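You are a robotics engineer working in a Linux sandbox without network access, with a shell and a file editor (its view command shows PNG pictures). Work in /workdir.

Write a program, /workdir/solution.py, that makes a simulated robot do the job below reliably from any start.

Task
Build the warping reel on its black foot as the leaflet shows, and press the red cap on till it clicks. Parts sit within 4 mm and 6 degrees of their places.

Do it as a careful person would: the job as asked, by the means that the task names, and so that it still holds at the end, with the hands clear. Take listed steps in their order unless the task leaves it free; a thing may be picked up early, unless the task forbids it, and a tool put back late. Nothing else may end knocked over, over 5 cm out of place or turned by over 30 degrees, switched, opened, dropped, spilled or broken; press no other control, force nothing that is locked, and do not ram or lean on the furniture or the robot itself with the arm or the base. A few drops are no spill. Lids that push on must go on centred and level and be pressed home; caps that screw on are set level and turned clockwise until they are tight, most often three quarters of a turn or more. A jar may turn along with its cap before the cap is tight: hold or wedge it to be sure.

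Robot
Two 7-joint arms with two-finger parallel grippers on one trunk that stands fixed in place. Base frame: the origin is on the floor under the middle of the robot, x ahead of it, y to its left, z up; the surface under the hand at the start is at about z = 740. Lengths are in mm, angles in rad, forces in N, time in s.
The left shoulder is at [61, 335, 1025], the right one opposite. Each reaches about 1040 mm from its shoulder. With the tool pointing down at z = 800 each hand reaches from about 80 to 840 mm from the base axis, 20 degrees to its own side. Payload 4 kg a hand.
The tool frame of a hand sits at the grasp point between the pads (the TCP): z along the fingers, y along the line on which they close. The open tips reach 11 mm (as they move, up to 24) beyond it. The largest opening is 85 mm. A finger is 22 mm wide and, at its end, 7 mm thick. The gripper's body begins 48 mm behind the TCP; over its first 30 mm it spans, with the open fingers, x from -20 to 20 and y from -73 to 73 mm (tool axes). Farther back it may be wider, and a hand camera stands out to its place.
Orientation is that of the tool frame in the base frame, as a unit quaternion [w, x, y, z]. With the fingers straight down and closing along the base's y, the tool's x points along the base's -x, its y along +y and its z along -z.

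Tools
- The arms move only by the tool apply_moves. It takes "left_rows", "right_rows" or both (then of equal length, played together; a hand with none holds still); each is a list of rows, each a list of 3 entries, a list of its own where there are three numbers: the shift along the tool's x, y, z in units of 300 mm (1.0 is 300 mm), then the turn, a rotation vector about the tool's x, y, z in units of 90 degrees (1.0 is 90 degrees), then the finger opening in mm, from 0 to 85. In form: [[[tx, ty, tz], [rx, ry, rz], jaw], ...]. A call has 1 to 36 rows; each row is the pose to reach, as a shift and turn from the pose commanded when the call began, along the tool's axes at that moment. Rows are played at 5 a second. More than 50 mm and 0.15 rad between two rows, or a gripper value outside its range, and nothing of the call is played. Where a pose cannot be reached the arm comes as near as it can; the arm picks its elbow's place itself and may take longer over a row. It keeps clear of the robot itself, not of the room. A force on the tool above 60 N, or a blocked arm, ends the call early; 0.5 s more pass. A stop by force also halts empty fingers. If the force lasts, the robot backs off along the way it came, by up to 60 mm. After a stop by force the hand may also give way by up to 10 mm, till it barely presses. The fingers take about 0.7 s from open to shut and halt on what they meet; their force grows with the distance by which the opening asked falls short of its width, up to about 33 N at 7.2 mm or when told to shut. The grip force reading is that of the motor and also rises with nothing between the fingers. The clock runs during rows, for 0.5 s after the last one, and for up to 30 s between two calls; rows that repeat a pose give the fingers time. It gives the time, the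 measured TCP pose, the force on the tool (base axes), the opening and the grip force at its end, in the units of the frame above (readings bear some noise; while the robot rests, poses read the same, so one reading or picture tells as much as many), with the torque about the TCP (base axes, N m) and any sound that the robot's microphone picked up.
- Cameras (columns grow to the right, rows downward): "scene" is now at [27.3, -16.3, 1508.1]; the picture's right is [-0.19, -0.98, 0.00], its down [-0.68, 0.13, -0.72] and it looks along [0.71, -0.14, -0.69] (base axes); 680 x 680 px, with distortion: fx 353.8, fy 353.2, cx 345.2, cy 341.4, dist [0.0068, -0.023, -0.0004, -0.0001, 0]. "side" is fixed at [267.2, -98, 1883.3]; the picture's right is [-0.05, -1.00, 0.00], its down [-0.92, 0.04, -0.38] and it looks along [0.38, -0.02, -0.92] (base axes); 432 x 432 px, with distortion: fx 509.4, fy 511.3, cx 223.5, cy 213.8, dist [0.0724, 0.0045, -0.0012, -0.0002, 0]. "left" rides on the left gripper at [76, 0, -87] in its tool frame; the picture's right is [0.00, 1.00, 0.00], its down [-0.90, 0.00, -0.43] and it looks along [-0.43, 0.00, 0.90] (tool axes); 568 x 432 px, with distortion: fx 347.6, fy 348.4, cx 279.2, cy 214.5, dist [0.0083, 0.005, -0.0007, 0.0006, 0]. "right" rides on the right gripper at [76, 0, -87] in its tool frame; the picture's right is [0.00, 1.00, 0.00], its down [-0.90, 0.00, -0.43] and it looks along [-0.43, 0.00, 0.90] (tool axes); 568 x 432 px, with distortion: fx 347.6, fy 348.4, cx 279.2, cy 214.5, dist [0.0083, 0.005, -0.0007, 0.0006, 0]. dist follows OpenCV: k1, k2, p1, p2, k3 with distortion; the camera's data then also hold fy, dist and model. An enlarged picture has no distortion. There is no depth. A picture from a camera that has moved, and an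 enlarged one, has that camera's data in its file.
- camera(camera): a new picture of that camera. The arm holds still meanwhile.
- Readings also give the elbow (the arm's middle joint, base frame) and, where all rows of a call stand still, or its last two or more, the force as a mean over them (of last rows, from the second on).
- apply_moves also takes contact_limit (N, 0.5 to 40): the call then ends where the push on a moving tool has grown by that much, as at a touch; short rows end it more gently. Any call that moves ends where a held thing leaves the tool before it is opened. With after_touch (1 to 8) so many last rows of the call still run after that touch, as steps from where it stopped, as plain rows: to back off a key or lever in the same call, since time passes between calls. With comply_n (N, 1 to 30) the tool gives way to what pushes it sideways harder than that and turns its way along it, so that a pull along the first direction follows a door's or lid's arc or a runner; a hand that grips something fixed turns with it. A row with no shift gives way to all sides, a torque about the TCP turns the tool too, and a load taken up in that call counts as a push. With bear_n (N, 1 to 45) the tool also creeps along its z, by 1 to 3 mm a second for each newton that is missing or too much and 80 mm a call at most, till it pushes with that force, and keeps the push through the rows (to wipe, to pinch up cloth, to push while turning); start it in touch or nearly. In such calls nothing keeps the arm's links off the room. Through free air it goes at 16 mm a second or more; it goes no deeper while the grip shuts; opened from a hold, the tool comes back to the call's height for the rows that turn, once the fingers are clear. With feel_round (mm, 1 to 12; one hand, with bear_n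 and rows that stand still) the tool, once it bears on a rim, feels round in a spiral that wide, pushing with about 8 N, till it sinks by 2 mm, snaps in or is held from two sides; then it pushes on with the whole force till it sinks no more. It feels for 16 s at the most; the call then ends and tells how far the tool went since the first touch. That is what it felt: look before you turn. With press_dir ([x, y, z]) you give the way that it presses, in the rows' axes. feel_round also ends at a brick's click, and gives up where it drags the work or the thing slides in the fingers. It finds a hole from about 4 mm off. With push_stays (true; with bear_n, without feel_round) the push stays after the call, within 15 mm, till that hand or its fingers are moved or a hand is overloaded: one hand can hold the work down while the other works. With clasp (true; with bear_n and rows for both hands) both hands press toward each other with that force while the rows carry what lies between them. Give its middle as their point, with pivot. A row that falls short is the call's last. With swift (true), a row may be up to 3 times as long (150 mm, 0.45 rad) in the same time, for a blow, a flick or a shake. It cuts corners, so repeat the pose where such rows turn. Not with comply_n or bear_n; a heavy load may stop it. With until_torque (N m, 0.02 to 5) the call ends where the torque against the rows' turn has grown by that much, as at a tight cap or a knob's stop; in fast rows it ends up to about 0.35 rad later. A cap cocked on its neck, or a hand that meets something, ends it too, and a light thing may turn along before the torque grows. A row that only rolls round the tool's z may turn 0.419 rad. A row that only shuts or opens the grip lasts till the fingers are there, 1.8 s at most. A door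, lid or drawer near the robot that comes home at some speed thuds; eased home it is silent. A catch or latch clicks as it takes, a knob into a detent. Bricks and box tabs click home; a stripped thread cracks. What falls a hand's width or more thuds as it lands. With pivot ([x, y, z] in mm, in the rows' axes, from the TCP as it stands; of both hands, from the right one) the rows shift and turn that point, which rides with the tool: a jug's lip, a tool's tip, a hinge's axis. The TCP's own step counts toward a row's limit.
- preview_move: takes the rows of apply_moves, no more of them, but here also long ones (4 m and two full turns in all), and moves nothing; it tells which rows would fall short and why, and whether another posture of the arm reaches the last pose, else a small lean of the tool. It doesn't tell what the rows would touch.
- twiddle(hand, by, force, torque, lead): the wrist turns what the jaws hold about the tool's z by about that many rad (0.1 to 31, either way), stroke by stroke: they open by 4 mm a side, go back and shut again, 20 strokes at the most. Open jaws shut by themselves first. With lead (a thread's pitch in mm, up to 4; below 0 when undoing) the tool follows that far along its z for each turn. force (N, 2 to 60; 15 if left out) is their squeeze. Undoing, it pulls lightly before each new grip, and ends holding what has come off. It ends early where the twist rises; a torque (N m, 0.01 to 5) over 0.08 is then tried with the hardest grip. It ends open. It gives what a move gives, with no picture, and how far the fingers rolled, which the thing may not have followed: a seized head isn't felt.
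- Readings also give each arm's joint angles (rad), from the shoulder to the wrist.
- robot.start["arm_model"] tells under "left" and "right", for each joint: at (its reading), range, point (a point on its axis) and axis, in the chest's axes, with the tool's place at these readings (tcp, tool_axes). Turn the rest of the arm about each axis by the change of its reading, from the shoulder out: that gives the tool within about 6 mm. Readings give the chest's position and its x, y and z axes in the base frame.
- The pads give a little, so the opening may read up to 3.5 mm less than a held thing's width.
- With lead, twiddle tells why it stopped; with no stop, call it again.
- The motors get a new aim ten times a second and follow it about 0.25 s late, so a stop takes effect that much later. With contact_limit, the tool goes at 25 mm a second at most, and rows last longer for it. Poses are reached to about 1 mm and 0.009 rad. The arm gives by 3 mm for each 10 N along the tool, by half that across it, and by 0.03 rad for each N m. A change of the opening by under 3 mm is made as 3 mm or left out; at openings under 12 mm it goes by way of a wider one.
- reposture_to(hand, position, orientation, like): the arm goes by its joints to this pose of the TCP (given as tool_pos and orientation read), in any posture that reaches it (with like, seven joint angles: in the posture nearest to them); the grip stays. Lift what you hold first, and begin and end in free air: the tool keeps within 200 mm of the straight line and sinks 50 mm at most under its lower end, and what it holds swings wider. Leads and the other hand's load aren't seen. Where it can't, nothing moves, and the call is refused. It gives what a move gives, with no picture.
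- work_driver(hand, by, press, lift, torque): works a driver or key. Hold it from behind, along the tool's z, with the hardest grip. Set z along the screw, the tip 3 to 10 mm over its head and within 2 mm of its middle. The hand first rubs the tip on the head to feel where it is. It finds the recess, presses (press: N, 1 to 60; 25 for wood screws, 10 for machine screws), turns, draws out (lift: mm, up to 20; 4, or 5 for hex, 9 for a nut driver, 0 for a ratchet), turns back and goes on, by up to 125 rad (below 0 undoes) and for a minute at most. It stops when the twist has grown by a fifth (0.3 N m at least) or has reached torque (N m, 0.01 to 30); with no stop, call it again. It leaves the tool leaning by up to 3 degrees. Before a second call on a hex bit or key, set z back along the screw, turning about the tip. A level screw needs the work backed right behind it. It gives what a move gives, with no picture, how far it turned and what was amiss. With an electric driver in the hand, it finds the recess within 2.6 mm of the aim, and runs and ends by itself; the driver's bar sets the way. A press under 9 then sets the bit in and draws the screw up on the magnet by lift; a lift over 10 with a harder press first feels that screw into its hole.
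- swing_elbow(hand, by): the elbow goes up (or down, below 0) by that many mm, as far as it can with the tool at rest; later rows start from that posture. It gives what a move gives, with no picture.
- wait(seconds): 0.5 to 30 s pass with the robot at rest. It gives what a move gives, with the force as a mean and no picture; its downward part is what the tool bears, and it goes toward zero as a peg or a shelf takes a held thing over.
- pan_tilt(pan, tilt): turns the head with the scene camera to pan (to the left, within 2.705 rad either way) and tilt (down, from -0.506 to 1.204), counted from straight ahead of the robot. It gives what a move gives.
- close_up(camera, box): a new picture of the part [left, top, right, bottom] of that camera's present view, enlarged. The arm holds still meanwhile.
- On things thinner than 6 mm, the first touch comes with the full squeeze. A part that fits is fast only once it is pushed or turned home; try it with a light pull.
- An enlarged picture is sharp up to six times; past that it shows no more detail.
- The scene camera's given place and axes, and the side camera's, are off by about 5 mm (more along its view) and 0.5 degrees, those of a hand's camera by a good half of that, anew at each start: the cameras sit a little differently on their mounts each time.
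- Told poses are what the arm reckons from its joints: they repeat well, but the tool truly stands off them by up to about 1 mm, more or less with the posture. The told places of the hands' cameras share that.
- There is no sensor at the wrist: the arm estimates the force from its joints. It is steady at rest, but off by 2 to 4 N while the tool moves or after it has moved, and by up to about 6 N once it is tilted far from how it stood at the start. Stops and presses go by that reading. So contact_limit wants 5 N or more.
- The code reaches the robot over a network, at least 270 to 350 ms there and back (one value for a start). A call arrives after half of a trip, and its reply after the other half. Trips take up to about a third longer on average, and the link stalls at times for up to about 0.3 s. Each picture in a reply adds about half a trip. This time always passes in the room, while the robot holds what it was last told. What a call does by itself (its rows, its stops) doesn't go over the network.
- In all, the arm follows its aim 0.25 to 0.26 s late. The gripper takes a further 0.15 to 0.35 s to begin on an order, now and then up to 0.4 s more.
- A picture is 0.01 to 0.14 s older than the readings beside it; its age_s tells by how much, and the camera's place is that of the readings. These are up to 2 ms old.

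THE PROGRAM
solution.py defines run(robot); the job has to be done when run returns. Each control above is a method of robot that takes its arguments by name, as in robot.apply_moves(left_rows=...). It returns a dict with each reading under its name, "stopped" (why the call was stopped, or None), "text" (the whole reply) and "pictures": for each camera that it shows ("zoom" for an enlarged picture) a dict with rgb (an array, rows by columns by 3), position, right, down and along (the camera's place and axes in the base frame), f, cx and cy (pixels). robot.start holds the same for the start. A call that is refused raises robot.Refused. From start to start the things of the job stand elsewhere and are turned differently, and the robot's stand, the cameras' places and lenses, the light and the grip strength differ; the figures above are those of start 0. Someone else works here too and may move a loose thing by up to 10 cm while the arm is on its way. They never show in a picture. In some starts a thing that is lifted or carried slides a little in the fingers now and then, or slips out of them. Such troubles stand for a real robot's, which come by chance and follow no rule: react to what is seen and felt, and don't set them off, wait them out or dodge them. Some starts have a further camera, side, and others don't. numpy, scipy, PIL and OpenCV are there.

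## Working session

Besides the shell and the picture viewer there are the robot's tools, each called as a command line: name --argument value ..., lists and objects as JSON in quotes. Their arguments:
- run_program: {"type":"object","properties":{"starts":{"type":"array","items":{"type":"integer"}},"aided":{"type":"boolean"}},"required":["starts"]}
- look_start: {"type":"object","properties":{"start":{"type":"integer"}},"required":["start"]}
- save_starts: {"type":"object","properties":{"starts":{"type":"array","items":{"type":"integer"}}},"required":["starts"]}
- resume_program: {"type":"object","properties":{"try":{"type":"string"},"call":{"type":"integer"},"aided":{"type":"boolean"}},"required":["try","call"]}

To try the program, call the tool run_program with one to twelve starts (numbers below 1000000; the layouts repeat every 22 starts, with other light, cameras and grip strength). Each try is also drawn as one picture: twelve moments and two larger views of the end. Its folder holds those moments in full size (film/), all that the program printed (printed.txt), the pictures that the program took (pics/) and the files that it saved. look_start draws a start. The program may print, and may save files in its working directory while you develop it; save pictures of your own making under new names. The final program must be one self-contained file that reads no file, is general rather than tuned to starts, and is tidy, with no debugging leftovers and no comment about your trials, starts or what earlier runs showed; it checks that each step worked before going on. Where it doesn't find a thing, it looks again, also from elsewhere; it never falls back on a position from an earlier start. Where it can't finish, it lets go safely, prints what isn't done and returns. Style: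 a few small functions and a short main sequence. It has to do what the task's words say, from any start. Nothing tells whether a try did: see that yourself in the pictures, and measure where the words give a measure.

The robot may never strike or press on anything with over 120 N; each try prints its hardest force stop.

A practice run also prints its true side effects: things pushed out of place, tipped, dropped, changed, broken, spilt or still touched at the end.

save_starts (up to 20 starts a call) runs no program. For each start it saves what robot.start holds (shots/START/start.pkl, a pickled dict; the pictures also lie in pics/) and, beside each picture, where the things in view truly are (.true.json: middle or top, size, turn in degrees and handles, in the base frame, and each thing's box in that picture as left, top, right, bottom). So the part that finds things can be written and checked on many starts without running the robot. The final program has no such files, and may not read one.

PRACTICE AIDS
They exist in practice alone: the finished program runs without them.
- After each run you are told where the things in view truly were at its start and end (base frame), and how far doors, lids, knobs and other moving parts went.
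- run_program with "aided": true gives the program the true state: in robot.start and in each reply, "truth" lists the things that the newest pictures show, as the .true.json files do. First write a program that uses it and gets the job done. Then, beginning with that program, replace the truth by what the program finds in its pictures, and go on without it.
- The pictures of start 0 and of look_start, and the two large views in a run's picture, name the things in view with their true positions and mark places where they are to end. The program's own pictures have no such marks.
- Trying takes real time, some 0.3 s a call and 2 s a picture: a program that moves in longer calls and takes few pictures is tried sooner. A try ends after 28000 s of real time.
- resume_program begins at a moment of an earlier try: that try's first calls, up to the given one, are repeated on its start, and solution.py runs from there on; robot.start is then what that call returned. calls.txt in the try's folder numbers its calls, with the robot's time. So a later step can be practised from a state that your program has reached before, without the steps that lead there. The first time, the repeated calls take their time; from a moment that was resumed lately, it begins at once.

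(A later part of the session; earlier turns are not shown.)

run_program --starts '[32,14,15,16,17,18,19,24]'

```text
start 32: the program ran to its end; ended at 788 s after 305 calls; force stops 0; side effects: none; picture: runs/024_start32/film.png
truly, at the start (base frame, mm): 
truly, at the end (base frame, mm): reel foot middle [599.0, -145.0, 841.0], turned 160.0 degrees; cross arm middle [599.0, -145.0, 783.0], turned -83.0 degrees; cross arm middle [598.0, -145.0, 783.0], turned 6.0 degrees; cross arm middle [599.0, -145.0, 921.0], turned -83.0 degrees; cross arm middle [598.0, -145.0, 921.0], turned 6.0 degrees; reel stave middle [613.0, -259.0, 852.0], turned -48.0 degrees; reel stave middle [712.0, -132.0, 852.0], turned -46.0 degrees; reel stave middle [585.0, -31.0, 852.0], turned -30.0 degrees; reel stave middle [484.0, -158.0, 852.0], turned -17.0 degrees; white bearing ring middle [599.0, -146.0, 770.0], turned -65.0 degrees; red end cap middle [599.0, -145.0, 941.0], turned -104.0 degrees; blue towel middle [540.0, 416.0, 766.0], its own corners [[484.0, 330.0, 749.0], [517.0, 385.0, 741.0], [575.0, 500.0, 741.0], [480.0, 380.0, 754.0]], 16% lying open; stave rack middle [623.0, -437.0, 752.0], turned -79.0 degrees
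0.0] False 0.85
[697s #276] scan 1 stave 
[697s #276]       rack [624.6, -437.0, 740.0] yaw 11.2 lean [0.0, -0.0] False 0.82
[706s #280]    fit inspect rack [621.6, -439.0, 740.0] yaw 10.8 lean [-0.0, -0.0] True 0.64
[706s #280] scan 2 cap sure
[706s #280]       cap [600.9, -465.9, 757.2] yaw 0.0 lean [-0.4, -0.3] True 0.64
[706s #280]    CPU plan 1.9
[706s #280]    CPU plan 8.7
[706s #280]    CPU plan 8.7
[706s #280] TROUBLE there is no cap that can be taken
there is no cap that can be taken
[735s #283]    fit follow_foot foot [598.4, -146.8, 740.0] yaw 0.0 lean [-0.0, 0.0] True 0.7
[735s #283] scan 1 cross arm 
[735s #283]    CPU find_rack 1.7
[735s #283] scan 1 bearing ring 
[735s #283] scan 1 cap 
[735s #283]       cap [607.4, -466.6, 751.0] yaw 0.0 lean [0.0, 0.0] False 0.85
[735s #283] scan 1 stave 
[735s #283]       rack [624.5, -437.0, 740.0] yaw 11.2 lean [0.0, -0.0] False 0.82
[744s #287]    fit inspect rack [621.2, -438.2, 740.0] yaw 10.8 lean [-0.0, -0.0] True 0.63
[744s #287] scan 2 cap sure
[744s #287]       cap [599.3, -466.5, 757.9] yaw 0.0 lean [-0.7, -0.7] True 0.6
[744s #287]    CPU scan 1.5
[744s #287] TAKE cap [599.3, -466.5, 757.9] yaw 0.0 lean [-0.7, -0.7] at [592.2, -468.5, 779.2] head 14 tilt 36
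[749s #289]    fit take cap [600.8, -466.4, 757.7] yaw -0.0 lean [-1.0, -0.7] True 0.85
[759s #294] took right 22.1 at [593.2, -468.6, 823.8] head 14 tilt 36 [-0.906, 0.782, -0.63, 1.99, 0.201, 0.005, 0.572]
[767s #297] held cap [570.6, -154.3, 962.1] yaw -0.1 lean [-2.7, -1.0] moved [ 0.2 -1.3 -2. ] [ 1.1 -3.   0. ] 0.82
[767s #297]    fit follow_foot foot [598.7, -147.2, 740.0] yaw -0.0 lean [0.0, 0.0] True 0.81
[767s #297]    fit measure_seat x [598.2, -147.3, 740.1] yaw -0.0 lean [0.0, -0.0] True 0.86
[767s #297] seat [ 598.2 -147.3  941. ] at [562.4, -154.9, 986.2] head 14 tilt 35 [0.45, 0.257, 0.084, 1.967, 0.188, 0.325, -0.295]
[771s #298] over: off [ 0.1 -0.1 18.1]
[771s #299]    stopped: stopped in row 10 (right hand): the force on the tool changed by as much as was asked; the commanded pose now 
[774s #299]    held at [ 598.8 -147.2  943.4] [-0.6, 1.3, 5.4]
[774s #299] lowered: True off [0.6 0.1 2.4] [-0.6, 1.3, 5.4]
[774s #300]    SOUND 'heard' snap ['heard: snap']
[776s #300]    PRESS {'bear_n': 14} [ 591.7 -147.3  967.9] [ 591.7 -147.3  966.2] [-2.1, 1.7, 13.8] None
[778s #301]    PRESS {'bear_n': 2} [ 591.7 -147.3  966.2] [ 591.4 -147.5  966.3] [-0.5, 4.1, 1.6] None
[783s #304] SAVED 10 built
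[787s #305] END wall 1177 cpu 115

start 14: the program ran to its end; ended at 807 s after 345 calls; force stops 0; side effects: none; picture: runs/024_start14/film.png
truly, at the start (base frame, mm): reel foot middle [692.0, -118.0, 841.0], turned -45.0 degrees; cross arm middle [714.0, 106.0, 755.0], turned 0.0 degrees; cross arm middle [714.0, 162.0, 755.0], turned 0.0 degrees; cross arm middle [713.0, 218.0, 755.0], turned 0.0 degrees; cross arm middle [713.0, 274.0, 755.0], turned 0.0 degrees; reel stave middle [710.0, -330.0, 824.0], turned -90.0 degrees; reel stave middle [710.0, -390.0, 824.0], turned -90.0 degrees; reel stave middle [768.0, -330.0, 824.0], turned -90.0 degrees; reel stave middle [768.0, -390.0, 824.0], turned -90.0 degrees; white bearing ring middle [711.0, -451.0, 748.0], turned -21.0 degrees; red end cap middle [817.0, -364.0, 749.0], turned -86.0 degrees; stave rack middle [700.0, -360.0, 752.0], turned -90.0 degrees; arm board middle [714.0, 190.0, 743.0], turned -90.0 degrees
truly, at the end (base frame, mm): reel foot middle [692.0, -118.0, 841.0], turned -45.0 degrees; cross arm middle [692.0, -118.0, 783.0], turned -82.0 degrees; cross arm middle [692.0, -118.0, 783.0], turned 8.0 degrees; cross arm middle [692.0, -118.0, 921.0], turned -82.0 degrees; cross arm middle [692.0, -118.0, 921.0], turned 8.0 degrees; reel stave middle [709.0, -231.0, 852.0], turned -75.0 degrees; reel stave middle [806.0, -102.0, 852.0], turned -78.0 degrees; reel stave middle [675.0, -4.0, 852.0], turned -78.0 degrees; reel stave middle [578.0, -134.0, 852.0], turned -49.0 degrees; white bearing ring middle [692.0, -118.0, 770.0], turned -51.0 degrees; red end cap middle [692.0, -118.0, 941.0], turned -69.0 degrees; blue towel middle [640.0, 467.0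, 766.0], its own corners [[584.0, 380.0, 749.0], [617.0, 435.0, 741.0], [675.0, 550.0, 741.0], [580.0, 430.0, 754.0]], 16% lying open
74
[695s #297]    fit measure_seat x [692.0, -117.3, 740.0] yaw -0.0 lean [0.0, -0.0] True 0.74
[695s #297] seat [ 692.  -117.3  921. ] at [643.2, -156.2, 981.5] head 8 tilt 35 [0.894, 0.941, -0.007, 0.75, 0.572, 1.168, -1.19]
[704s #302] over: off [-0.2 -0.2 38.2]
[714s #304]    PRESS {'contact_limit': 16} [ 638.9 -125.6  954.6] [ 639.5 -125.4  955. ] [0.5, 0.1, -0.6] None
[722s #305]    PRESS {'contact_limit': 16} [ 638.9 -125.6  946.3] [ 639.8 -125.5  946.3] [0.7, 1.0, 0.8] None
[724s #306] lowered: True off [ 0.5 -0.2 -0.2] [1.1, 1.0, 2.1]
[727s #309]    seated? cross arm [692.3, -117.9, 921.5] yaw 8.1 lean [0.6, -0.2] DOWN 0.85 1.0
[730s #310] SAVED 9 built
[736s #312]    fit follow_foot foot [690.9, -118.9, 740.0] yaw -0.0 lean [-0.0, -0.0] True 0.56
[736s #312] scan 1 cross arm 
[736s #312]    CPU find_rack 1.5
[736s #312] scan 1 bearing ring 
[736s #312] scan 1 cap 
[736s #312]       cap [811.8, -357.4, 751.0] yaw 0.0 lean [0.0, 0.0] False 0.68
[736s #312] scan 1 stave 
[736s #312]       rack [697.8, -355.8, 740.0] yaw 0.6 lean [0.0, -0.0] False 0.78
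[747s #316]    fit inspect rack [700.3, -354.2, 740.0] yaw -0.1 lean [0.0, -0.0] True 0.68
[747s #316] scan 2 cap sure
[747s #316]       cap [817.6, -363.5, 750.4] yaw 0.0 lean [-0.1, 0.3] True 0.76
[747s #316]    CPU scan 1.6
[747s #316] TAKE cap [817.6, -363.5, 750.4] yaw 0.0 lean [-0.1, 0.3] at [811.3, -363.1, 769.0] head -3 tilt 20
[752s #318]    fit take cap [817.6, -363.6, 750.9] yaw 0.0 lean [-0.1, 0.2] True 0.82
[768s #328] took right 21.6 at [810.9, -363.1, 814.2] head -3 tilt 20 [0.112, 1.047, 0.386, 0.998, -0.452, 0.81, 0.246]
[776s #329]    CPU travel 1.9
[776s #331] held cap [668.5, -124.0, 965.8] yaw 14.9 lean [-0.5, 0.1] moved [-0.   0.4 -0.2] [-0.1 -0.2  0. ] 0.72
[776s #331]    fit follow_foot foot [690.7, -117.7, 740.0] yaw 0.0 lean [-0.0, 0.0] True 0.75
[776s #331]    fit measure_seat x [691.6, -117.7, 740.1] yaw 0.0 lean [-0.0, 0.0] True 0.83
[776s #331] seat [ 691.6 -117.7  941. ] at [661.7, -125.9, 984.4] head 12 tilt 21 [0.581, 0.595, 0.407, 1.333, -0.257, 0.904, 0.058]
[786s #337] over: off [ 0.2  0.3 17.2]
[789s #338] lowered: True off [0.6 0.6 2.4] [-0.8, 0.3, 6.0]
[789s #339]    SOUND 'heard' snap ['heard: snap']
[792s #339]    PRESS {'bear_n': 14} [ 685.2 -119.6  958.2] [ 685.2 -119.4  961.1] [-3.6, 0.0, 13.8] None
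[794s #340]    PRESS {'bear_n': 2} [ 685.2 -119.4  961.1] [ 685.3 -119.4  961.1] [1.3, 3.5, 2.0] None
[799s #343] SAVED 10 built
[806s #345] END wall 1220 cpu 85

start 15: the program ran to its end; ended at 671 s after 297 calls; force stops 0; side effects: none; picture: runs/024_start15/film.png
truly, at the start (base frame, mm): 
truly, at the end (base frame, mm): reel foot middle [669.0, -6.0, 841.0], turned 73.0 degrees; cross arm middle [669.0, -6.0, 783.0], turned -66.0 degrees; cross arm middle [669.0, -6.0, 783.0], turned 25.0 degrees; cross arm middle [669.0, -6.0, 921.0], turned -66.0 degrees; cross arm middle [669.0, -7.0, 921.0], turned 24.0 degrees; reel stave middle [622.0, 99.0, 852.0], turned -40.0 degrees; reel stave middle [565.0, -54.0, 852.0], turned -76.0 degrees; reel stave middle [717.0, -111.0, 852.0], turned -76.0 degrees; reel stave middle [773.0, 41.0, 852.0], turned -58.0 degrees; white bearing ring middle [669.0, -6.0, 770.0], turned 141.0 degrees; red end cap middle [669.0, -6.0, 941.0], turned 83.0 degrees; blue towel middle [590.0, 566.0, 766.0], its own corners [[534.0, 480.0, 749.0], [567.0, 535.0, 741.0], [625.0, 650.0, 741.0], [530.0, 530.0, 754.0]], 16% lying open
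 [0.091, 0.588, 0.134, 2.089, 0.695, -0.012, -0.813]
[575s #257] held cross arm [653.9, 18.7, 965.3] yaw 24.9 lean [1.7, 0.6] DOWN moved [ 0.6 -0.2 -0.4] [ 0.6 -1.2  0.4] 0.88
[575s #257]    fit follow_foot foot [667.5, -8.2, 740.0] yaw 0.0 lean [0.0, 0.0] True 0.75
[575s #257]    fit measure_seat x [668.0, -8.1, 740.0] yaw 0.0 lean [0.0, 0.0] True 0.68
[575s #257] seat [668.   -8.1 921. ] at [605.7, -2.7, 983.9] head 25 tilt 28 [0.965, 0.709, 0.405, 1.185, 0.206, 1.068, -1.194]
[580s #259] over: off [-0.2 -0.1 38.1]
[590s #261]    PRESS {'contact_limit': 16} [620.1 -28.9 954.5] [620.6 -28.1 955.3] [0.0, 0.0, -1.4] None
[598s #262]    PRESS {'contact_limit': 16} [620.1 -28.9 945.8] [620.3 -28.8 946. ] [-0.4, 0.6, -0.7] None
[599s #263] lowered: True off [-0.  -0.1  0.3] [-0.5, -0.3, 3.0]
[603s #266]    seated? cross arm [667.9, -8.7, 921.2] yaw 24.3 lean [0.5, 0.1] DOWN 0.87 1.0
[605s #267] SAVED 9 built
[620s #273]    fit inspect rack [669.3, -294.1, 740.0] yaw 11.6 lean [0.0, 0.0] True 0.72
[620s #273] scan 2 cap sure
[620s #273]       cap [619.2, -315.3, 756.7] yaw -0.0 lean [-0.3, -0.3] True 0.67
[620s #273]    CPU scan 1.7
[620s #273] TAKE cap [619.2, -315.3, 756.7] yaw -0.0 lean [-0.3, -0.3] at [612.8, -315.0, 775.3] head -3 tilt 20
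[624s #275]    fit take cap [618.9, -315.5, 756.7] yaw -0.0 lean [-0.2, -0.1] True 0.79
[633s #280] took right 22.0 at [612.0, -315.0, 820.3] head -3 tilt 20 [0.154, 0.649, 0.162, 1.845, -0.222, 0.307, 0.106]
[642s #283] held cap [647.8, -17.7, 964.5] yaw 29.9 lean [-0.8, 0.1] moved [-0.5  0.7 -0.1] [ 0.  -0.8  0. ] 0.68
[642s #283]    fit follow_foot foot [666.2, -5.4, 740.0] yaw -0.0 lean [-0.0, -0.0] True 0.75
[642s #283]    fit measure_seat x [667.2, -5.4, 740.0] yaw -0.0 lean [-0.0, 0.0] True 0.81
[642s #283] seat [667.2  -5.4 941. ] at [642.1, -21.5, 983.2] head 27 tilt 20 [0.569, 0.637, 0.145, 1.223, -0.099, 0.935, 0.045]
[652s #289] over: off [-0.4 -0.6 18.2]
[652s #290]    stopped: stopped in row 10 (right hand): the force on the tool changed by as much as was asked; the commanded pose now 
[655s #290]    held at [667.5  -5.2 943.6] [-1.7, -3.6, 3.1]
[655s #290] lowered: True off [0.3 0.2 2.6] [-1.7, -3.6, 3.1]
[655s #291]    SOUND 'heard' snap ['heard: snap']
[657s #291]    PRESS {'bear_n': 14} [662.   -9.1 962.3] [661.8  -9.6 961. ] [-5.7, -6.2, 13.0] None
[659s #292]    PRESS {'bear_n': 2} [661.8  -9.6 961. ] [661.9  -9.5 961. ] [-1.3, -3.2, 0.8] None
[663s #295] SAVED 10 built
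[671s #297] END wall 992 cpu 58

start 16: the program ran to its end; ended at 774 s after 303 calls; force stops 0; side effects: none; picture: runs/024_start16/film.png
truly, at the start (base frame, mm): reel foot middle [581.0, -207.0, 841.0], turned -2.0 degrees; cross arm middle [610.0, 56.0, 755.0], turned 0.0 degrees; cross arm middle [610.0, 112.0, 755.0], turned 0.0 degrees; cross arm middle [610.0, 168.0, 755.0], turned 0.0 degrees; cross arm middle [610.0, 224.0, 755.0], turned 0.0 degrees; reel stave middle [625.0, -423.0, 824.0], turned -100.0 degrees; reel stave middle [614.0, -482.0, 824.0], turned -100.0 degrees; reel stave middle [682.0, -434.0, 824.0], turned -100.0 degrees; reel stave middle [671.0, -493.0, 824.0], turned -100.0 degrees; white bearing ring middle [547.0, -402.0, 750.0], turned -100.0 degrees; red end cap middle [488.0, -502.0, 753.0], turned -129.0 degrees; stave rack middle [610.0, -451.0, 752.0], turned -100.0 degrees; arm board middle [610.0, 140.0, 743.0], turned -90.0 degrees
truly, at the end (base frame, mm): reel foot middle [581.0, -207.0, 841.0], turned -2.0 degrees; cross arm middle [580.0, -207.0, 783.0], turned -76.0 degrees; cross arm middle [580.0, -207.0, 783.0], turned 16.0 degrees; cross arm middle [581.0, -207.0, 921.0], turned -76.0 degrees; cross arm middle [581.0, -207.0, 921.0], turned 16.0 degrees; reel stave middle [609.0, -319.0, 852.0], turned -91.0 degrees; reel stave middle [691.0, -177.0, 852.0], turned -18.0 degrees; reel stave middle [552.0, -96.0, 852.0], turned -62.0 degrees; reel stave middle [470.0, -238.0, 852.0], turned -35.0 degrees; white bearing ring middle [581.0, -207.0, 770.0], turned -175.0 degrees; red end cap middle [581.0, -207.0, 941.0], turned 19.0 degrees; blue towel middle [540.0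, 416.0, 766.0], its own corners [[484.0, 330.0, 749.0], [517.0, 385.0, 741.0], [575.0, 500.0, 741.0], [480.0, 380.0, 754.0]], 16% lying open; stave rack middle [610.0, -451.0, 752.0], turned -100.0 degrees
-0.0 lean [-0.0, -0.0] True 0.69
[647s #254]    fit measure_seat x [581.4, -207.3, 739.9] yaw -0.0 lean [0.0, 0.0] True 0.76
[647s #254] seat [ 581.4 -207.3  921. ] at [520.7, -192.7, 982.1] head 16 tilt 35 [1.269, 0.923, 0.473, 0.838, 0.223, 1.26, -1.323]
[657s #259] over: off [ 0.1 -0.  37.9]
[667s #261]    PRESS {'contact_limit': 16} [ 529.4 -221.7  953.8] [ 529.7 -221.5  953.8] [0.2, 1.0, -1.5] None
[675s #262]    PRESS {'contact_limit': 16} [ 529.4 -221.7  945.8] [ 529.7 -221.8  945.7] [-0.7, 0.8, -2.0] None
[676s #263] lowered: True off [ 0.4 -0.1 -1. ] [0.5, 0.6, -0.7]
[680s #266]    seated? cross arm [581.0, -206.7, 921.5] yaw 15.8 lean [0.3, 0.1] DOWN 0.85 1.0
[682s #267] SAVED 9 built
[699s #273]    fit inspect rack [610.3, -450.5, 740.0] yaw -9.9 lean [0.0, -0.0] True 0.85
[699s #273] scan 2 cap sure
[699s #273]       cap [488.0, -501.4, 754.2] yaw -180.0 lean [-26.7, 4.9] True 0.82
[699s #273] TAKE cap [488.0, -501.4, 754.2] yaw -180.0 lean [-26.7, 4.9] at [483.5, -494.9, 772.2] head -134 tilt 24
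[712s #274]    CPU travel 2.0
[712s #274]    travel right [0.25, 0.05, 0.04, -1.64, -1.92, 0.25, 0.14, 0.11, 0.02, 0.0, -1.63, -1.84, 0.11, 0.11, 0.37] now 0.66 [0.66, 1.035, 1.377, 2.157, -1.395, 0.754, -0.869]
[712s #275]    fit take cap [488.0, -501.0, 754.2] yaw 180.0 lean [-26.9, 4.9] True 0.77
[728s #285] took right 22.1 at [483.7, -494.1, 817.4] head -134 tilt 24 [0.668, 1.021, 1.377, 2.155, -1.379, 0.745, -0.89]
[742s #289] held cap [562.2, -215.0, 965.7] yaw -30.2 lean [0.1, -0.1] moved [1.7 0.6 0.6] [-0.1 -0.1 -0. ] 0.75
[742s #289]    fit follow_foot foot [580.5, -207.5, 740.0] yaw -0.0 lean [-0.0, -0.0] True 0.81
[742s #289]    fit measure_seat x [581.3, -207.3, 740.0] yaw 0.0 lean [0.0, 0.0] True 0.87
[742s #289] seat [ 581.3 -207.3  941. ] at [554.9, -217.7, 983.4] head 20 tilt 20 [0.981, 0.482, 1.157, 1.789, -0.745, 0.93, 0.808]
[752s #295] over: off [ 0.1 -0.5 19. ]
[752s #296]    stopped: stopped in row 11 (right hand): the force on the tool changed by as much as was asked; the commanded pose now 
[756s #296]    held at [ 581.4 -207.5  943.7] [0.3, -1.8, 1.0]
[756s #296] lowered: True off [ 0.1 -0.3  2.7] [0.3, -1.8, 1.0]
[756s #297]    SOUND 'heard' snap ['heard: snap']
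[758s #297]    PRESS {'bear_n': 14} [ 574.  -210.3  961.4] [ 574.2 -209.8  959.6] [-3.9, -0.1, 13.1] None
[760s #298]    PRESS {'bear_n': 2} [ 574.2 -209.8  959.6] [ 574.3 -209.7  959.6] [-0.7, 0.3, 3.6] None
[765s #301] SAVED 10 built
[774s #303] END wall 1125 cpu 68

start 17: the program ran to its end; ended at 713 s after 299 calls; force stops 0; side effects: none; picture: runs/024_start17/film.png
truly, at the start (base frame, mm): reel foot middle [683.0, -86.0, 841.0], turned 84.0 degrees; cross arm middle [593.0, 95.0, 755.0], turned -3.0 degrees; cross arm middle [645.0, 144.0, 755.0], turned 1.0 degrees; cross arm middle [601.0, 193.0, 755.0], turned -1.0 degrees; cross arm middle [643.0, 256.0, 755.0], turned 1.0 degrees; reel stave middle [641.0, -356.0, 824.0], turned -93.0 degrees; reel stave middle [638.0, -416.0, 824.0], turned -93.0 degrees; reel stave middle [699.0, -359.0, 824.0], turned -93.0 degrees; reel stave middle [696.0, -419.0, 824.0], turned -93.0 degrees; white bearing ring middle [545.0, -346.0, 750.0], turned -18.0 degrees; red end cap middle [656.0, -267.0, 749.0], turned -151.0 degrees; stave rack middle [630.0, -385.0, 752.0], turned -93.0 degrees; arm board middle [645.0, 172.0, 743.0], turned -89.0 degrees
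truly, at the end (base frame, mm): reel foot middle [683.0, -86.0, 841.0], turned 84.0 degrees; cross arm middle [683.0, -87.0, 783.0], turned -59.0 degrees; cross arm middle [683.0, -87.0, 783.0], turned 31.0 degrees; cross arm middle [683.0, -87.0, 921.0], turned -59.0 degrees; cross arm middle [683.0, -87.0, 921.0], turned 31.0 degrees; reel stave middle [742.0, -185.0, 852.0], turned -110.0 degrees; reel stave middle [782.0, -28.0, 852.0], turned -33.0 degrees; reel stave middle [625.0, 12.0, 852.0], turned -61.0 degrees; reel stave middle [584.0, -146.0, 852.0], turned -75.0 degrees; white bearing ring middle [683.0, -86.0, 770.0], turned 57.0 degrees; red end cap middle [683.0, -86.0, 941.0], turned -136.0 degrees; blue towel middle [590.0, 466.0, 766.0], its own corners [[534.0, 380.0, 749.0], [567.0, 435.0, 741.0], [625.0, 550.0, 741.0], [530.0, 430.0, 754.0]], 16% lying open; stave rack middle [630.0, -385.0, 752.0], turned -93.0 degrees
.6] head 1 tilt 35
[593s #249]    fit take cross arm [645.0, 256.1, 754.4] yaw 1.0 lean [-0.1, 0.9] DOWN True 0.92
[602s #254] took left 25.9 at [580.2, 255.0, 817.7] head 1 tilt 35 [0.557, 0.653, 0.45, 2.176, 0.393, -0.243, -0.691]
[610s #257] held cross arm [670.2, -59.8, 963.7] yaw 30.6 lean [-0.7, -0.3] DOWN moved [ 0.1  0.4 -0.1] [-0.3  0.4 -0.3] 0.9
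[610s #257]    fit follow_foot foot [683.9, -86.4, 740.0] yaw -0.0 lean [0.0, 0.0] True 0.68
[610s #257]    fit measure_seat x [684.0, -86.2, 740.0] yaw 0.0 lean [0.0, 0.0] True 0.68
[610s #257] seat [684.  -86.2 921. ] at [614.1, -93.7, 982.5] head 31 tilt 35 [1.159, 1.016, 0.843, 0.756, -0.126, 1.342, -1.223]
[620s #263] over: off [-0.7 -0.1 37.9]
[630s #265]    PRESS {'contact_limit': 16} [ 627.7 -120.3  952.5] [ 628.4 -120.1  952.6] [0.2, 0.1, 2.0] None
[638s #266]    PRESS {'contact_limit': 16} [ 627.7 -120.3  943.9] [ 628.5 -120.1  943.6] [-0.5, -0.5, 2.1] None
[639s #267] lowered: True off [ 0.   0.1 -0.4] [1.3, -0.5, 3.6]
[642s #270]    seated? cross arm [684.8, -86.1, 921.1] yaw 30.6 lean [0.1, 0.1] DOWN 0.86 1.0
[645s #271] SAVED 9 built
[663s #277]    fit inspect rack [632.0, -385.9, 740.0] yaw -3.3 lean [-0.0, -0.0] True 0.7
[663s #277] scan 2 cap sure
[663s #277]       cap [657.0, -267.4, 749.4] yaw -0.0 lean [-0.7, 0.0] True 0.83
[663s #277] TAKE cap [657.0, -267.4, 749.4] yaw -0.0 lean [-0.7, 0.0] at [650.6, -268.7, 767.9] head 12 tilt 21
[667s #279]    fit take cap [656.6, -266.9, 749.6] yaw -0.0 lean [-0.4, 0.1] True 0.8
[679s #286] took right 21.7 at [650.6, -268.2, 813.4] head 12 tilt 20 [0.3, 0.742, 0.342, 1.702, -0.651, 0.452, 0.681]
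[689s #290] held cap [664.0, -96.7, 963.8] yaw 15.1 lean [-0.0, -0.1] moved [ 0.  -0.7 -0.4] [0.3 0.  0. ] 0.66
[689s #290]    fit follow_foot foot [683.8, -85.9, 740.0] yaw -0.0 lean [0.0, -0.0] True 0.78
[689s #290]    fit measure_seat x [683.2, -85.8, 740.0] yaw -0.0 lean [0.0, 0.0] True 0.83
[689s #290] seat [683.2 -85.8 941. ] at [658.4, -98.8, 982.7] head 27 tilt 20 [0.641, 0.634, 0.532, 1.297, -0.457, 0.974, 0.422]
[692s #291] over: off [ 0.   0.1 17.9]
[695s #292] lowered: True off [ 0.4 -0.4  1.4] [-0.9, 0.0, 3.1]
[695s #293]    SOUND 'heard' snap ['heard: snap']
[697s #293]    PRESS {'bear_n': 14} [677.6 -87.9 958.4] [677.3 -88.1 960.1] [-4.9, -2.0, 13.8] [-1.0, -0.7, -79.9]
[699s #294]    PRESS {'bear_n': 2} [677.3 -88.1 960.1] [677.4 -88.1 960.1] [-0.5, -0.6, 2.4] [-1.0, -0.7, -79.9]
[704s #297] SAVED 10 built
[712s #299] END wall 1091 cpu 72

start 18: the program ran to its end; ended at 744 s after 311 calls; force stops 0; side effects: none; picture: runs/024_start18/film.png
truly, at the start (base frame, mm): 
truly, at the end (base frame, mm): reel foot middle [476.0, -58.0, 841.0], turned 70.0 degrees; cross arm middle [476.0, -59.0, 783.0], turned -88.0 degrees; cross arm middle [475.0, -59.0, 783.0], turned 1.0 degrees; cross arm middle [476.0, -59.0, 921.0], turned -88.0 degrees; cross arm middle [475.0, -59.0, 921.0], turned 1.0 degrees; reel stave middle [480.0, -173.0, 852.0], turned -22.0 degrees; reel stave middle [590.0, -56.0, 852.0], turned -75.0 degrees; reel stave middle [472.0, 56.0, 852.0], turned -97.0 degrees; reel stave middle [361.0, -62.0, 852.0], turned -8.0 degrees; white bearing ring middle [475.0, -58.0, 770.0], turned -161.0 degrees; red end cap middle [476.0, -58.0, 941.0], turned 40.0 degrees; blue towel middle [540.0, 516.0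, 766.0], its own corners [[484.0, 430.0, 749.0], [517.0, 485.0, 741.0], [575.0, 600.0, 741.0], [480.0, 480.0, 754.0]], 16% lying open; stave rack middle [613.0, -303.0, 752.0], turned -98.0 degrees
, 0.6, -0.401, 2.058, 1.061, 0.325, -1.152]
[642s #266] held cross arm [475.1, -29.1, 962.8] yaw 1.9 lean [0.2, 0.3] DOWN moved [ 0.3 -0.2 -1. ] [ 0.  -0.4  0.1] 0.87
[642s #266]    fit follow_foot foot [475.5, -59.4, 740.0] yaw -0.0 lean [0.0, -0.0] True 0.74
[642s #266]    fit measure_seat x [475.3, -59.2, 739.9] yaw 0.0 lean [-0.0, -0.0] True 0.73
[642s #266] seat [475.3 -59.2 921. ] at [422.8, -30.6, 982.7] head 2 tilt 20 [0.532, 0.478, -0.628, 1.609, 0.681, 1.075, -1.435]
[652s #272] over: off [-0.1 -0.3 38. ]
[662s #274]    PRESS {'contact_limit': 16} [423.  -60.3 953.7] [423.3 -59.6 954. ] [0.5, 0.2, -1.0] None
[670s #275]    PRESS {'contact_limit': 16} [423.  -60.3 945.7] [423.2 -59.6 946. ] [-0.8, -0.1, -1.5] None
[671s #276] lowered: True off [ 0.7 -0.  -0.5] [-0.4, -0.5, 0.5]
[675s #279]    seated? cross arm [475.3, -59.2, 922.4] yaw 1.4 lean [1.0, 0.2] DOWN 0.85 1.0
[676s #280] SAVED 9 built
[688s #285]    fit inspect rack [611.6, -302.9, 740.0] yaw -7.9 lean [-0.0, 0.0] True 0.85
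[688s #285] scan 2 cap sure
[688s #285]       cap [567.9, -360.6, 756.4] yaw -0.0 lean [-0.4, -0.0] True 0.84
[688s #285] TAKE cap [567.9, -360.6, 756.4] yaw -0.0 lean [-0.4, -0.0] at [561.5, -360.7, 775.0] head 1 tilt 20
[692s #287]    fit take cap [567.9, -360.7, 756.3] yaw 0.0 lean [-0.3, -0.1] True 0.73
[704s #294] took right 22.1 at [561.0, -361.5, 820.2] head 1 tilt 20 [-0.117, 0.578, -0.037, 2.011, -0.103, 0.202, 0.197]
[718s #296]    CPU travel 1.8
[718s #298] held cap [455.8, -71.3, 964.8] yaw 30.3 lean [-0.3, 0.8] moved [-0.5 -0.1 -0.1] [-0.8 -0.3  0. ] 0.78
[718s #298]    fit follow_foot foot [474.1, -58.5, 740.0] yaw 0.0 lean [0.0, -0.0] True 0.82
[718s #298]    fit measure_seat x [474.0, -58.8, 740.0] yaw 0.0 lean [0.0, -0.0] True 0.86
[718s #298] seat [474.  -58.8 941. ] at [450.1, -74.9, 984.0] head 31 tilt 20 [0.169, 0.257, -0.513, 1.878, 0.25, 0.702, -0.272]
[727s #304] over: off [ 0.3 -0.6 18.4]
[727s #305]    stopped: stopped in row 10 (right hand): the force on the tool changed by as much as was asked; the commanded pose now 
[730s #305]    held at [474.4 -58.9 943.4] [-0.4, 0.1, 0.6]
[730s #305] lowered: True off [ 0.4 -0.   2.4] [-0.4, 0.1, 0.6]
[730s #306]    SOUND 'heard' snap ['heard: snap']
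[732s #306]    PRESS {'bear_n': 14} [468.7 -62.7 962.5] [468.1 -62.9 961.1] [-3.7, -2.4, 14.8] None
[734s #307]    PRESS {'bear_n': 2} [468.1 -62.9 961.1] [468.2 -62.8 961.1] [0.5, 1.1, 2.3] None
[739s #310] SAVED 10 built
[744s #311] END wall 1135 cpu 70

start 19: the program ran to its end; ended at 811 s after 361 calls; force stops 0; side effects: none; picture: runs/024_start19/film.png
truly, at the start (base frame, mm): reel foot middle [686.0, -42.0, 841.0], turned -19.0 degrees; cross arm middle [646.0, 187.0, 755.0], turned -163.0 degrees; cross arm middle [670.0, 259.0, 755.0], turned 4.0 degrees; cross arm middle [667.0, 315.0, 755.0], turned 4.0 degrees; cross arm middle [664.0, 371.0, 755.0], turned 4.0 degrees; reel stave middle [681.0, -249.0, 824.0], turned -87.0 degrees; reel stave middle [684.0, -308.0, 824.0], turned -87.0 degrees; reel stave middle [739.0, -246.0, 824.0], turned -87.0 degrees; reel stave middle [742.0, -306.0, 824.0], turned -87.0 degrees; white bearing ring middle [601.0, -244.0, 750.0], turned -87.0 degrees; red end cap middle [764.0, -174.0, 749.0], turned -172.0 degrees; arm board middle [669.0, 287.0, 743.0], turned -86.0 degrees; blue towel middle [590.0, 566.0, 766.0], its own corners [[534.0, 480.0, 749.0], [567.0, 535.0, 741.0], [625.0, 650.0, 741.0], [530.0, 530.0, 754.0]], 16% lying open
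truly, at the end (base frame, mm): reel foot middle [686.0, -41.0, 841.0], turned -19.0 degrees; cross arm middle [686.0, -41.0, 783.0], turned 129.0 degrees; cross arm middle [686.0, -41.0, 783.0], turned 39.0 degrees; cross arm middle [687.0, -41.0, 921.0], turned -51.0 degrees; cross arm middle [687.0, -41.0, 922.0], turned 39.0 degrees; reel stave middle [759.0, -130.0, 852.0], turned -31.0 degrees; reel stave middle [763.0, 34.0, 853.0], turned -129.0 degrees; reel stave middle [614.0, 48.0, 852.0], turned -17.0 degrees; reel stave middle [598.0, -113.0, 852.0], turned -84.0 degrees; white bearing ring middle [687.0, -41.0, 770.0], turned -103.0 degrees; red end cap middle [686.0, -41.0, 941.0], turned 143.0 degrees; blue towel middle [590.0, 566.0, 766.0], its own corners [[534.0, 480.0, 749.0], [567.0, 535.0, 741.0], [625.0, 650.0, 741.0], [530.0, 530.0, 754.0]], 16% lying open
e 0.63
[700s #313]    fit measure_seat x [686.9, -40.5, 740.0] yaw -0.0 lean [0.0, 0.0] True 0.57
[700s #313] seat [686.9 -40.5 921. ] at [626.5, -49.9, 981.0] head 39 tilt 44 [1.189, 1.033, 0.836, 0.845, 0.066, 1.299, -1.421]
[710s #319] over: off [ 0.5  0.2 37.5]
[721s #321]    PRESS {'contact_limit': 16} [646.  -74.  951.3] [645.5 -73.3 951.4] [2.0, -0.6, -2.1] None
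[728s #322]    PRESS {'contact_limit': 16} [646.  -74.  943.9] [645.8 -74.1 944.1] [-0.2, -2.3, -2.4] None
[730s #323] lowered: True off [ 0.3 -0.1  1.5] [0.4, -2.2, 3.4]
[734s #326]    seated? cross arm [687.5, -40.2, 921.7] yaw 39.2 lean [-0.1, 0.0] DOWN 0.85 1.0
[736s #327] SAVED 9 built
[756s #334]    fit inspect rack [671.7, -279.5, 740.0] yaw 2.6 lean [-0.0, -0.0] True 0.82
[756s #334] scan 2 cap sure
[756s #334]       cap [763.2, -174.3, 750.1] yaw 0.0 lean [0.1, 0.0] True 0.85
[756s #334]    CPU scan 1.5
[756s #334] TAKE cap [763.2, -174.3, 750.1] yaw 0.0 lean [0.1, 0.0] at [760.8, -182.0, 767.8] head 73 tilt 42
[761s #336]    fit take cap [763.3, -174.3, 750.5] yaw 0.0 lean [0.6, 0.5] True 0.85
[771s #342] took right 21.8 at [760.8, -182.7, 813.1] head 73 tilt 41 [-0.194, 1.134, -0.29, 1.005, -0.555, 0.937, 1.672]
[778s #345] held cap [657.8, -56.1, 966.1] yaw -45.0 lean [-8.2, -3.5] moved [-1.5 -0.1  1.1] [ 3.2 -7.8 -0.1] 0.83
[778s #345]    fit follow_foot foot [685.8, -42.0, 740.0] yaw 0.0 lean [0.0, 0.0] True 0.79
[778s #345]    fit measure_seat x [686.1, -41.7, 740.0] yaw -0.0 lean [0.0, 0.0] True 0.78
[778s #345] seat [686.1 -41.7 941. ] at [652.0, -60.0, 982.4] head 28 tilt 42 [0.496, 0.471, 0.148, 1.747, -0.648, 0.232, 0.679]
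[788s #351] over: off [ 0.1  0.  18.2]
[788s #352]    stopped: stopped in row 10 (right hand): the force on the tool changed by as much as was asked; the commanded pose now 
[791s #352]    held at [686.5 -41.8 943.7] [0.8, -0.4, 2.0]
[791s #352] lowered: True off [ 0.4 -0.1  2.7] [0.8, -0.4, 2.0]
[791s #353]    SOUND 'heard' snap ['heard: snap']
[793s #353]    PRESS {'bear_n': 14} [683.  -44.6 960.9] [682.9 -44.5 959.6] [-3.0, -1.6, 14.7] None
[795s #354]    PRESS {'bear_n': 2} [682.9 -44.5 959.6] [683.  -44.4 959.7] [0.8, 0.5, 1.2] None
[800s #357] SAVED 10 built
[807s #359]    MISSED right [ 3.3 -0.7 -5.1] [-0.6 -0.4 -0.5] [0.246, 0.112, 0.953, 1.852, -0.148, 0.976, 0.243] at [400.0, -560.0, 1030.0] head -30 tilt 15 22
[808s #360]    travel right [1.42, 1.52] now 1.57 [0.234, 0.108, 0.953, 1.878, -0.169, 0.948, 0.258]
[811s #361] END wall 1323 cpu 74

start 24: the program ran to its end; ended at 764 s after 323 calls; force stops 0; side effects: none; picture: runs/024_start24/film.png
truly, at the start (base frame, mm): reel foot middle [649.0, -177.0, 841.0], turned -119.0 degrees; cross arm middle [701.0, 39.0, 755.0], turned 174.0 degrees; cross arm middle [711.0, 110.0, 755.0], turned -4.0 degrees; cross arm middle [715.0, 166.0, 755.0], turned -4.0 degrees; cross arm middle [718.0, 222.0, 755.0], turned -4.0 degrees; reel stave middle [714.0, -377.0, 824.0], turned -102.0 degrees; reel stave middle [702.0, -436.0, 824.0], turned -102.0 degrees; reel stave middle [771.0, -389.0, 824.0], turned -102.0 degrees; reel stave middle [759.0, -448.0, 824.0], turned -102.0 degrees; white bearing ring middle [638.0, -353.0, 750.0], turned -102.0 degrees; red end cap middle [596.0, -402.0, 755.0], turned -25.0 degrees; stave rack middle [698.0, -405.0, 752.0], turned -102.0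 degrees; arm board middle [713.0, 138.0, 743.0], turned -94.0 degrees
truly, at the end (base frame, mm): reel foot middle [649.0, -177.0, 841.0], turned -119.0 degrees; cross arm middle [649.0, -177.0, 783.0], turned 94.0 degrees; cross arm middle [649.0, -177.0, 783.0], turned 4.0 degrees; cross arm middle [649.0, -177.0, 921.0], turned -86.0 degrees; cross arm middle [649.0, -178.0, 921.0], turned 4.0 degrees; reel stave middle [658.0, -292.0, 852.0], turned -91.0 degrees; reel stave middle [763.0, -169.0, 852.0], turned -75.0 degrees; reel stave middle [641.0, -63.0, 852.0], turned -74.0 degrees; reel stave middle [535.0, -186.0, 852.0], turned -60.0 degrees; white bearing ring middle [649.0, -177.0, 770.0], turned -102.0 degrees; red end cap middle [649.0, -177.0, 941.0], turned 5.0 degrees; blue towel middle [640.0, 417.0, 766.0], its own corners [[584.0, 330.0, 749.0], [617.0, 385.0, 741.0], [675.0, 500.0, 741.0], [580.0, 380.0, 754.0]], 16% lying open; stave rack middle [698.0, -404.0, 752.0], turned -102.0 degrees
.4] head -4 tilt 35
[643s #270]    fit take cross arm [717.0, 222.4, 754.5] yaw -3.7 lean [0.4, 0.2] DOWN True 0.91
[653s #275] took left 26.0 at [664.0, 226.1, 816.8] head -4 tilt 35 [0.358, 0.724, 0.215, 1.899, 0.457, -0.086, -0.642]
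[661s #278] held cross arm [645.5, -145.0, 964.3] yaw 4.4 lean [0.5, -0.1] DOWN moved [ 0.2  0.9 -1. ] [ 0.  -0.3 -0.4] 0.91
[661s #278]    fit follow_foot foot [647.6, -176.3, 740.0] yaw -0.0 lean [-0.0, -0.0] True 0.72
[661s #278]    fit measure_seat x [647.5, -176.5, 740.0] yaw -0.0 lean [-0.0, -0.0] True 0.78
[661s #278] seat [ 647.5 -176.5  921. ] at [591.9, -150.3, 983.7] head 5 tilt 35 [1.173, 0.836, 0.524, 1.03, 0.129, 0.976, -1.009]
[671s #284] over: off [-0.   0.3 38. ]
[681s #286]    PRESS {'contact_limit': 16} [ 593.9 -181.2  954.6] [ 594.3 -181.7  954.2] [1.1, -1.9, -0.6] None
[689s #287]    PRESS {'contact_limit': 16} [ 593.9 -181.2  946.1] [ 593.8 -181.8  945.9] [1.5, -1.7, -0.8] None
[690s #288] lowered: True off [ 0.4 -0.1 -1.5] [1.7, -1.5, -0.3]
[694s #291]    seated? cross arm [647.8, -177.3, 921.1] yaw 4.0 lean [0.4, -0.1] DOWN 0.87 1.0
[696s #292] SAVED 9 built
[713s #298]    fit inspect rack [700.0, -403.0, 740.0] yaw -11.9 lean [0.0, -0.0] True 0.87
[713s #298] scan 2 cap sure
[713s #298]       cap [597.1, -400.2, 755.9] yaw 0.0 lean [-0.0, 0.1] True 0.83
[713s #298] TAKE cap [597.1, -400.2, 755.9] yaw 0.0 lean [-0.0, 0.1] at [590.9, -398.8, 774.5] head -13 tilt 20
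[717s #300]    fit take cap [597.1, -400.4, 755.7] yaw 0.0 lean [-0.1, 0.1] True 0.79
[728s #306] took right 21.6 at [590.4, -398.9, 820.6] head -13 tilt 20 [0.017, 0.625, 0.182, 1.901, -0.236, 0.279, 0.106]
[736s #309] held cap [626.5, -182.8, 965.6] yaw 29.7 lean [0.1, -0.7] moved [0.1 0.6 0.5] [0.4 0.1 0. ] 0.74
[736s #309]    fit follow_foot foot [650.5, -176.5, 740.0] yaw 0.0 lean [0.0, 0.0] True 0.81
[736s #309]    fit measure_seat x [650.2, -176.6, 740.0] yaw 0.0 lean [-0.0, -0.0] True 0.89
[736s #309] seat [ 650.2 -176.6  941. ] at [619.7, -185.5, 984.8] head 17 tilt 20 [0.298, 0.454, 0.091, 1.536, -0.093, 0.808, 0.129]
[746s #315] over: off [-0.8  0.5 17.5]
[749s #316] lowered: True off [0.4 0.3 2. ] [-0.9, -0.4, 4.1]
[749s #317]    SOUND 'heard' snap ['heard: snap']
[751s #317]    PRESS {'bear_n': 14} [ 643.2 -178.9  958.7] [ 643.4 -178.9  961.2] [-4.9, -2.3, 13.7] None
[753s #318]    PRESS {'bear_n': 2} [ 643.4 -178.9  961.2] [ 643.6 -178.8  961.3] [-0.9, -1.4, 2.4] None
[758s #321] SAVED 10 built
[764s #323] END wall 1149 cpu 79
```

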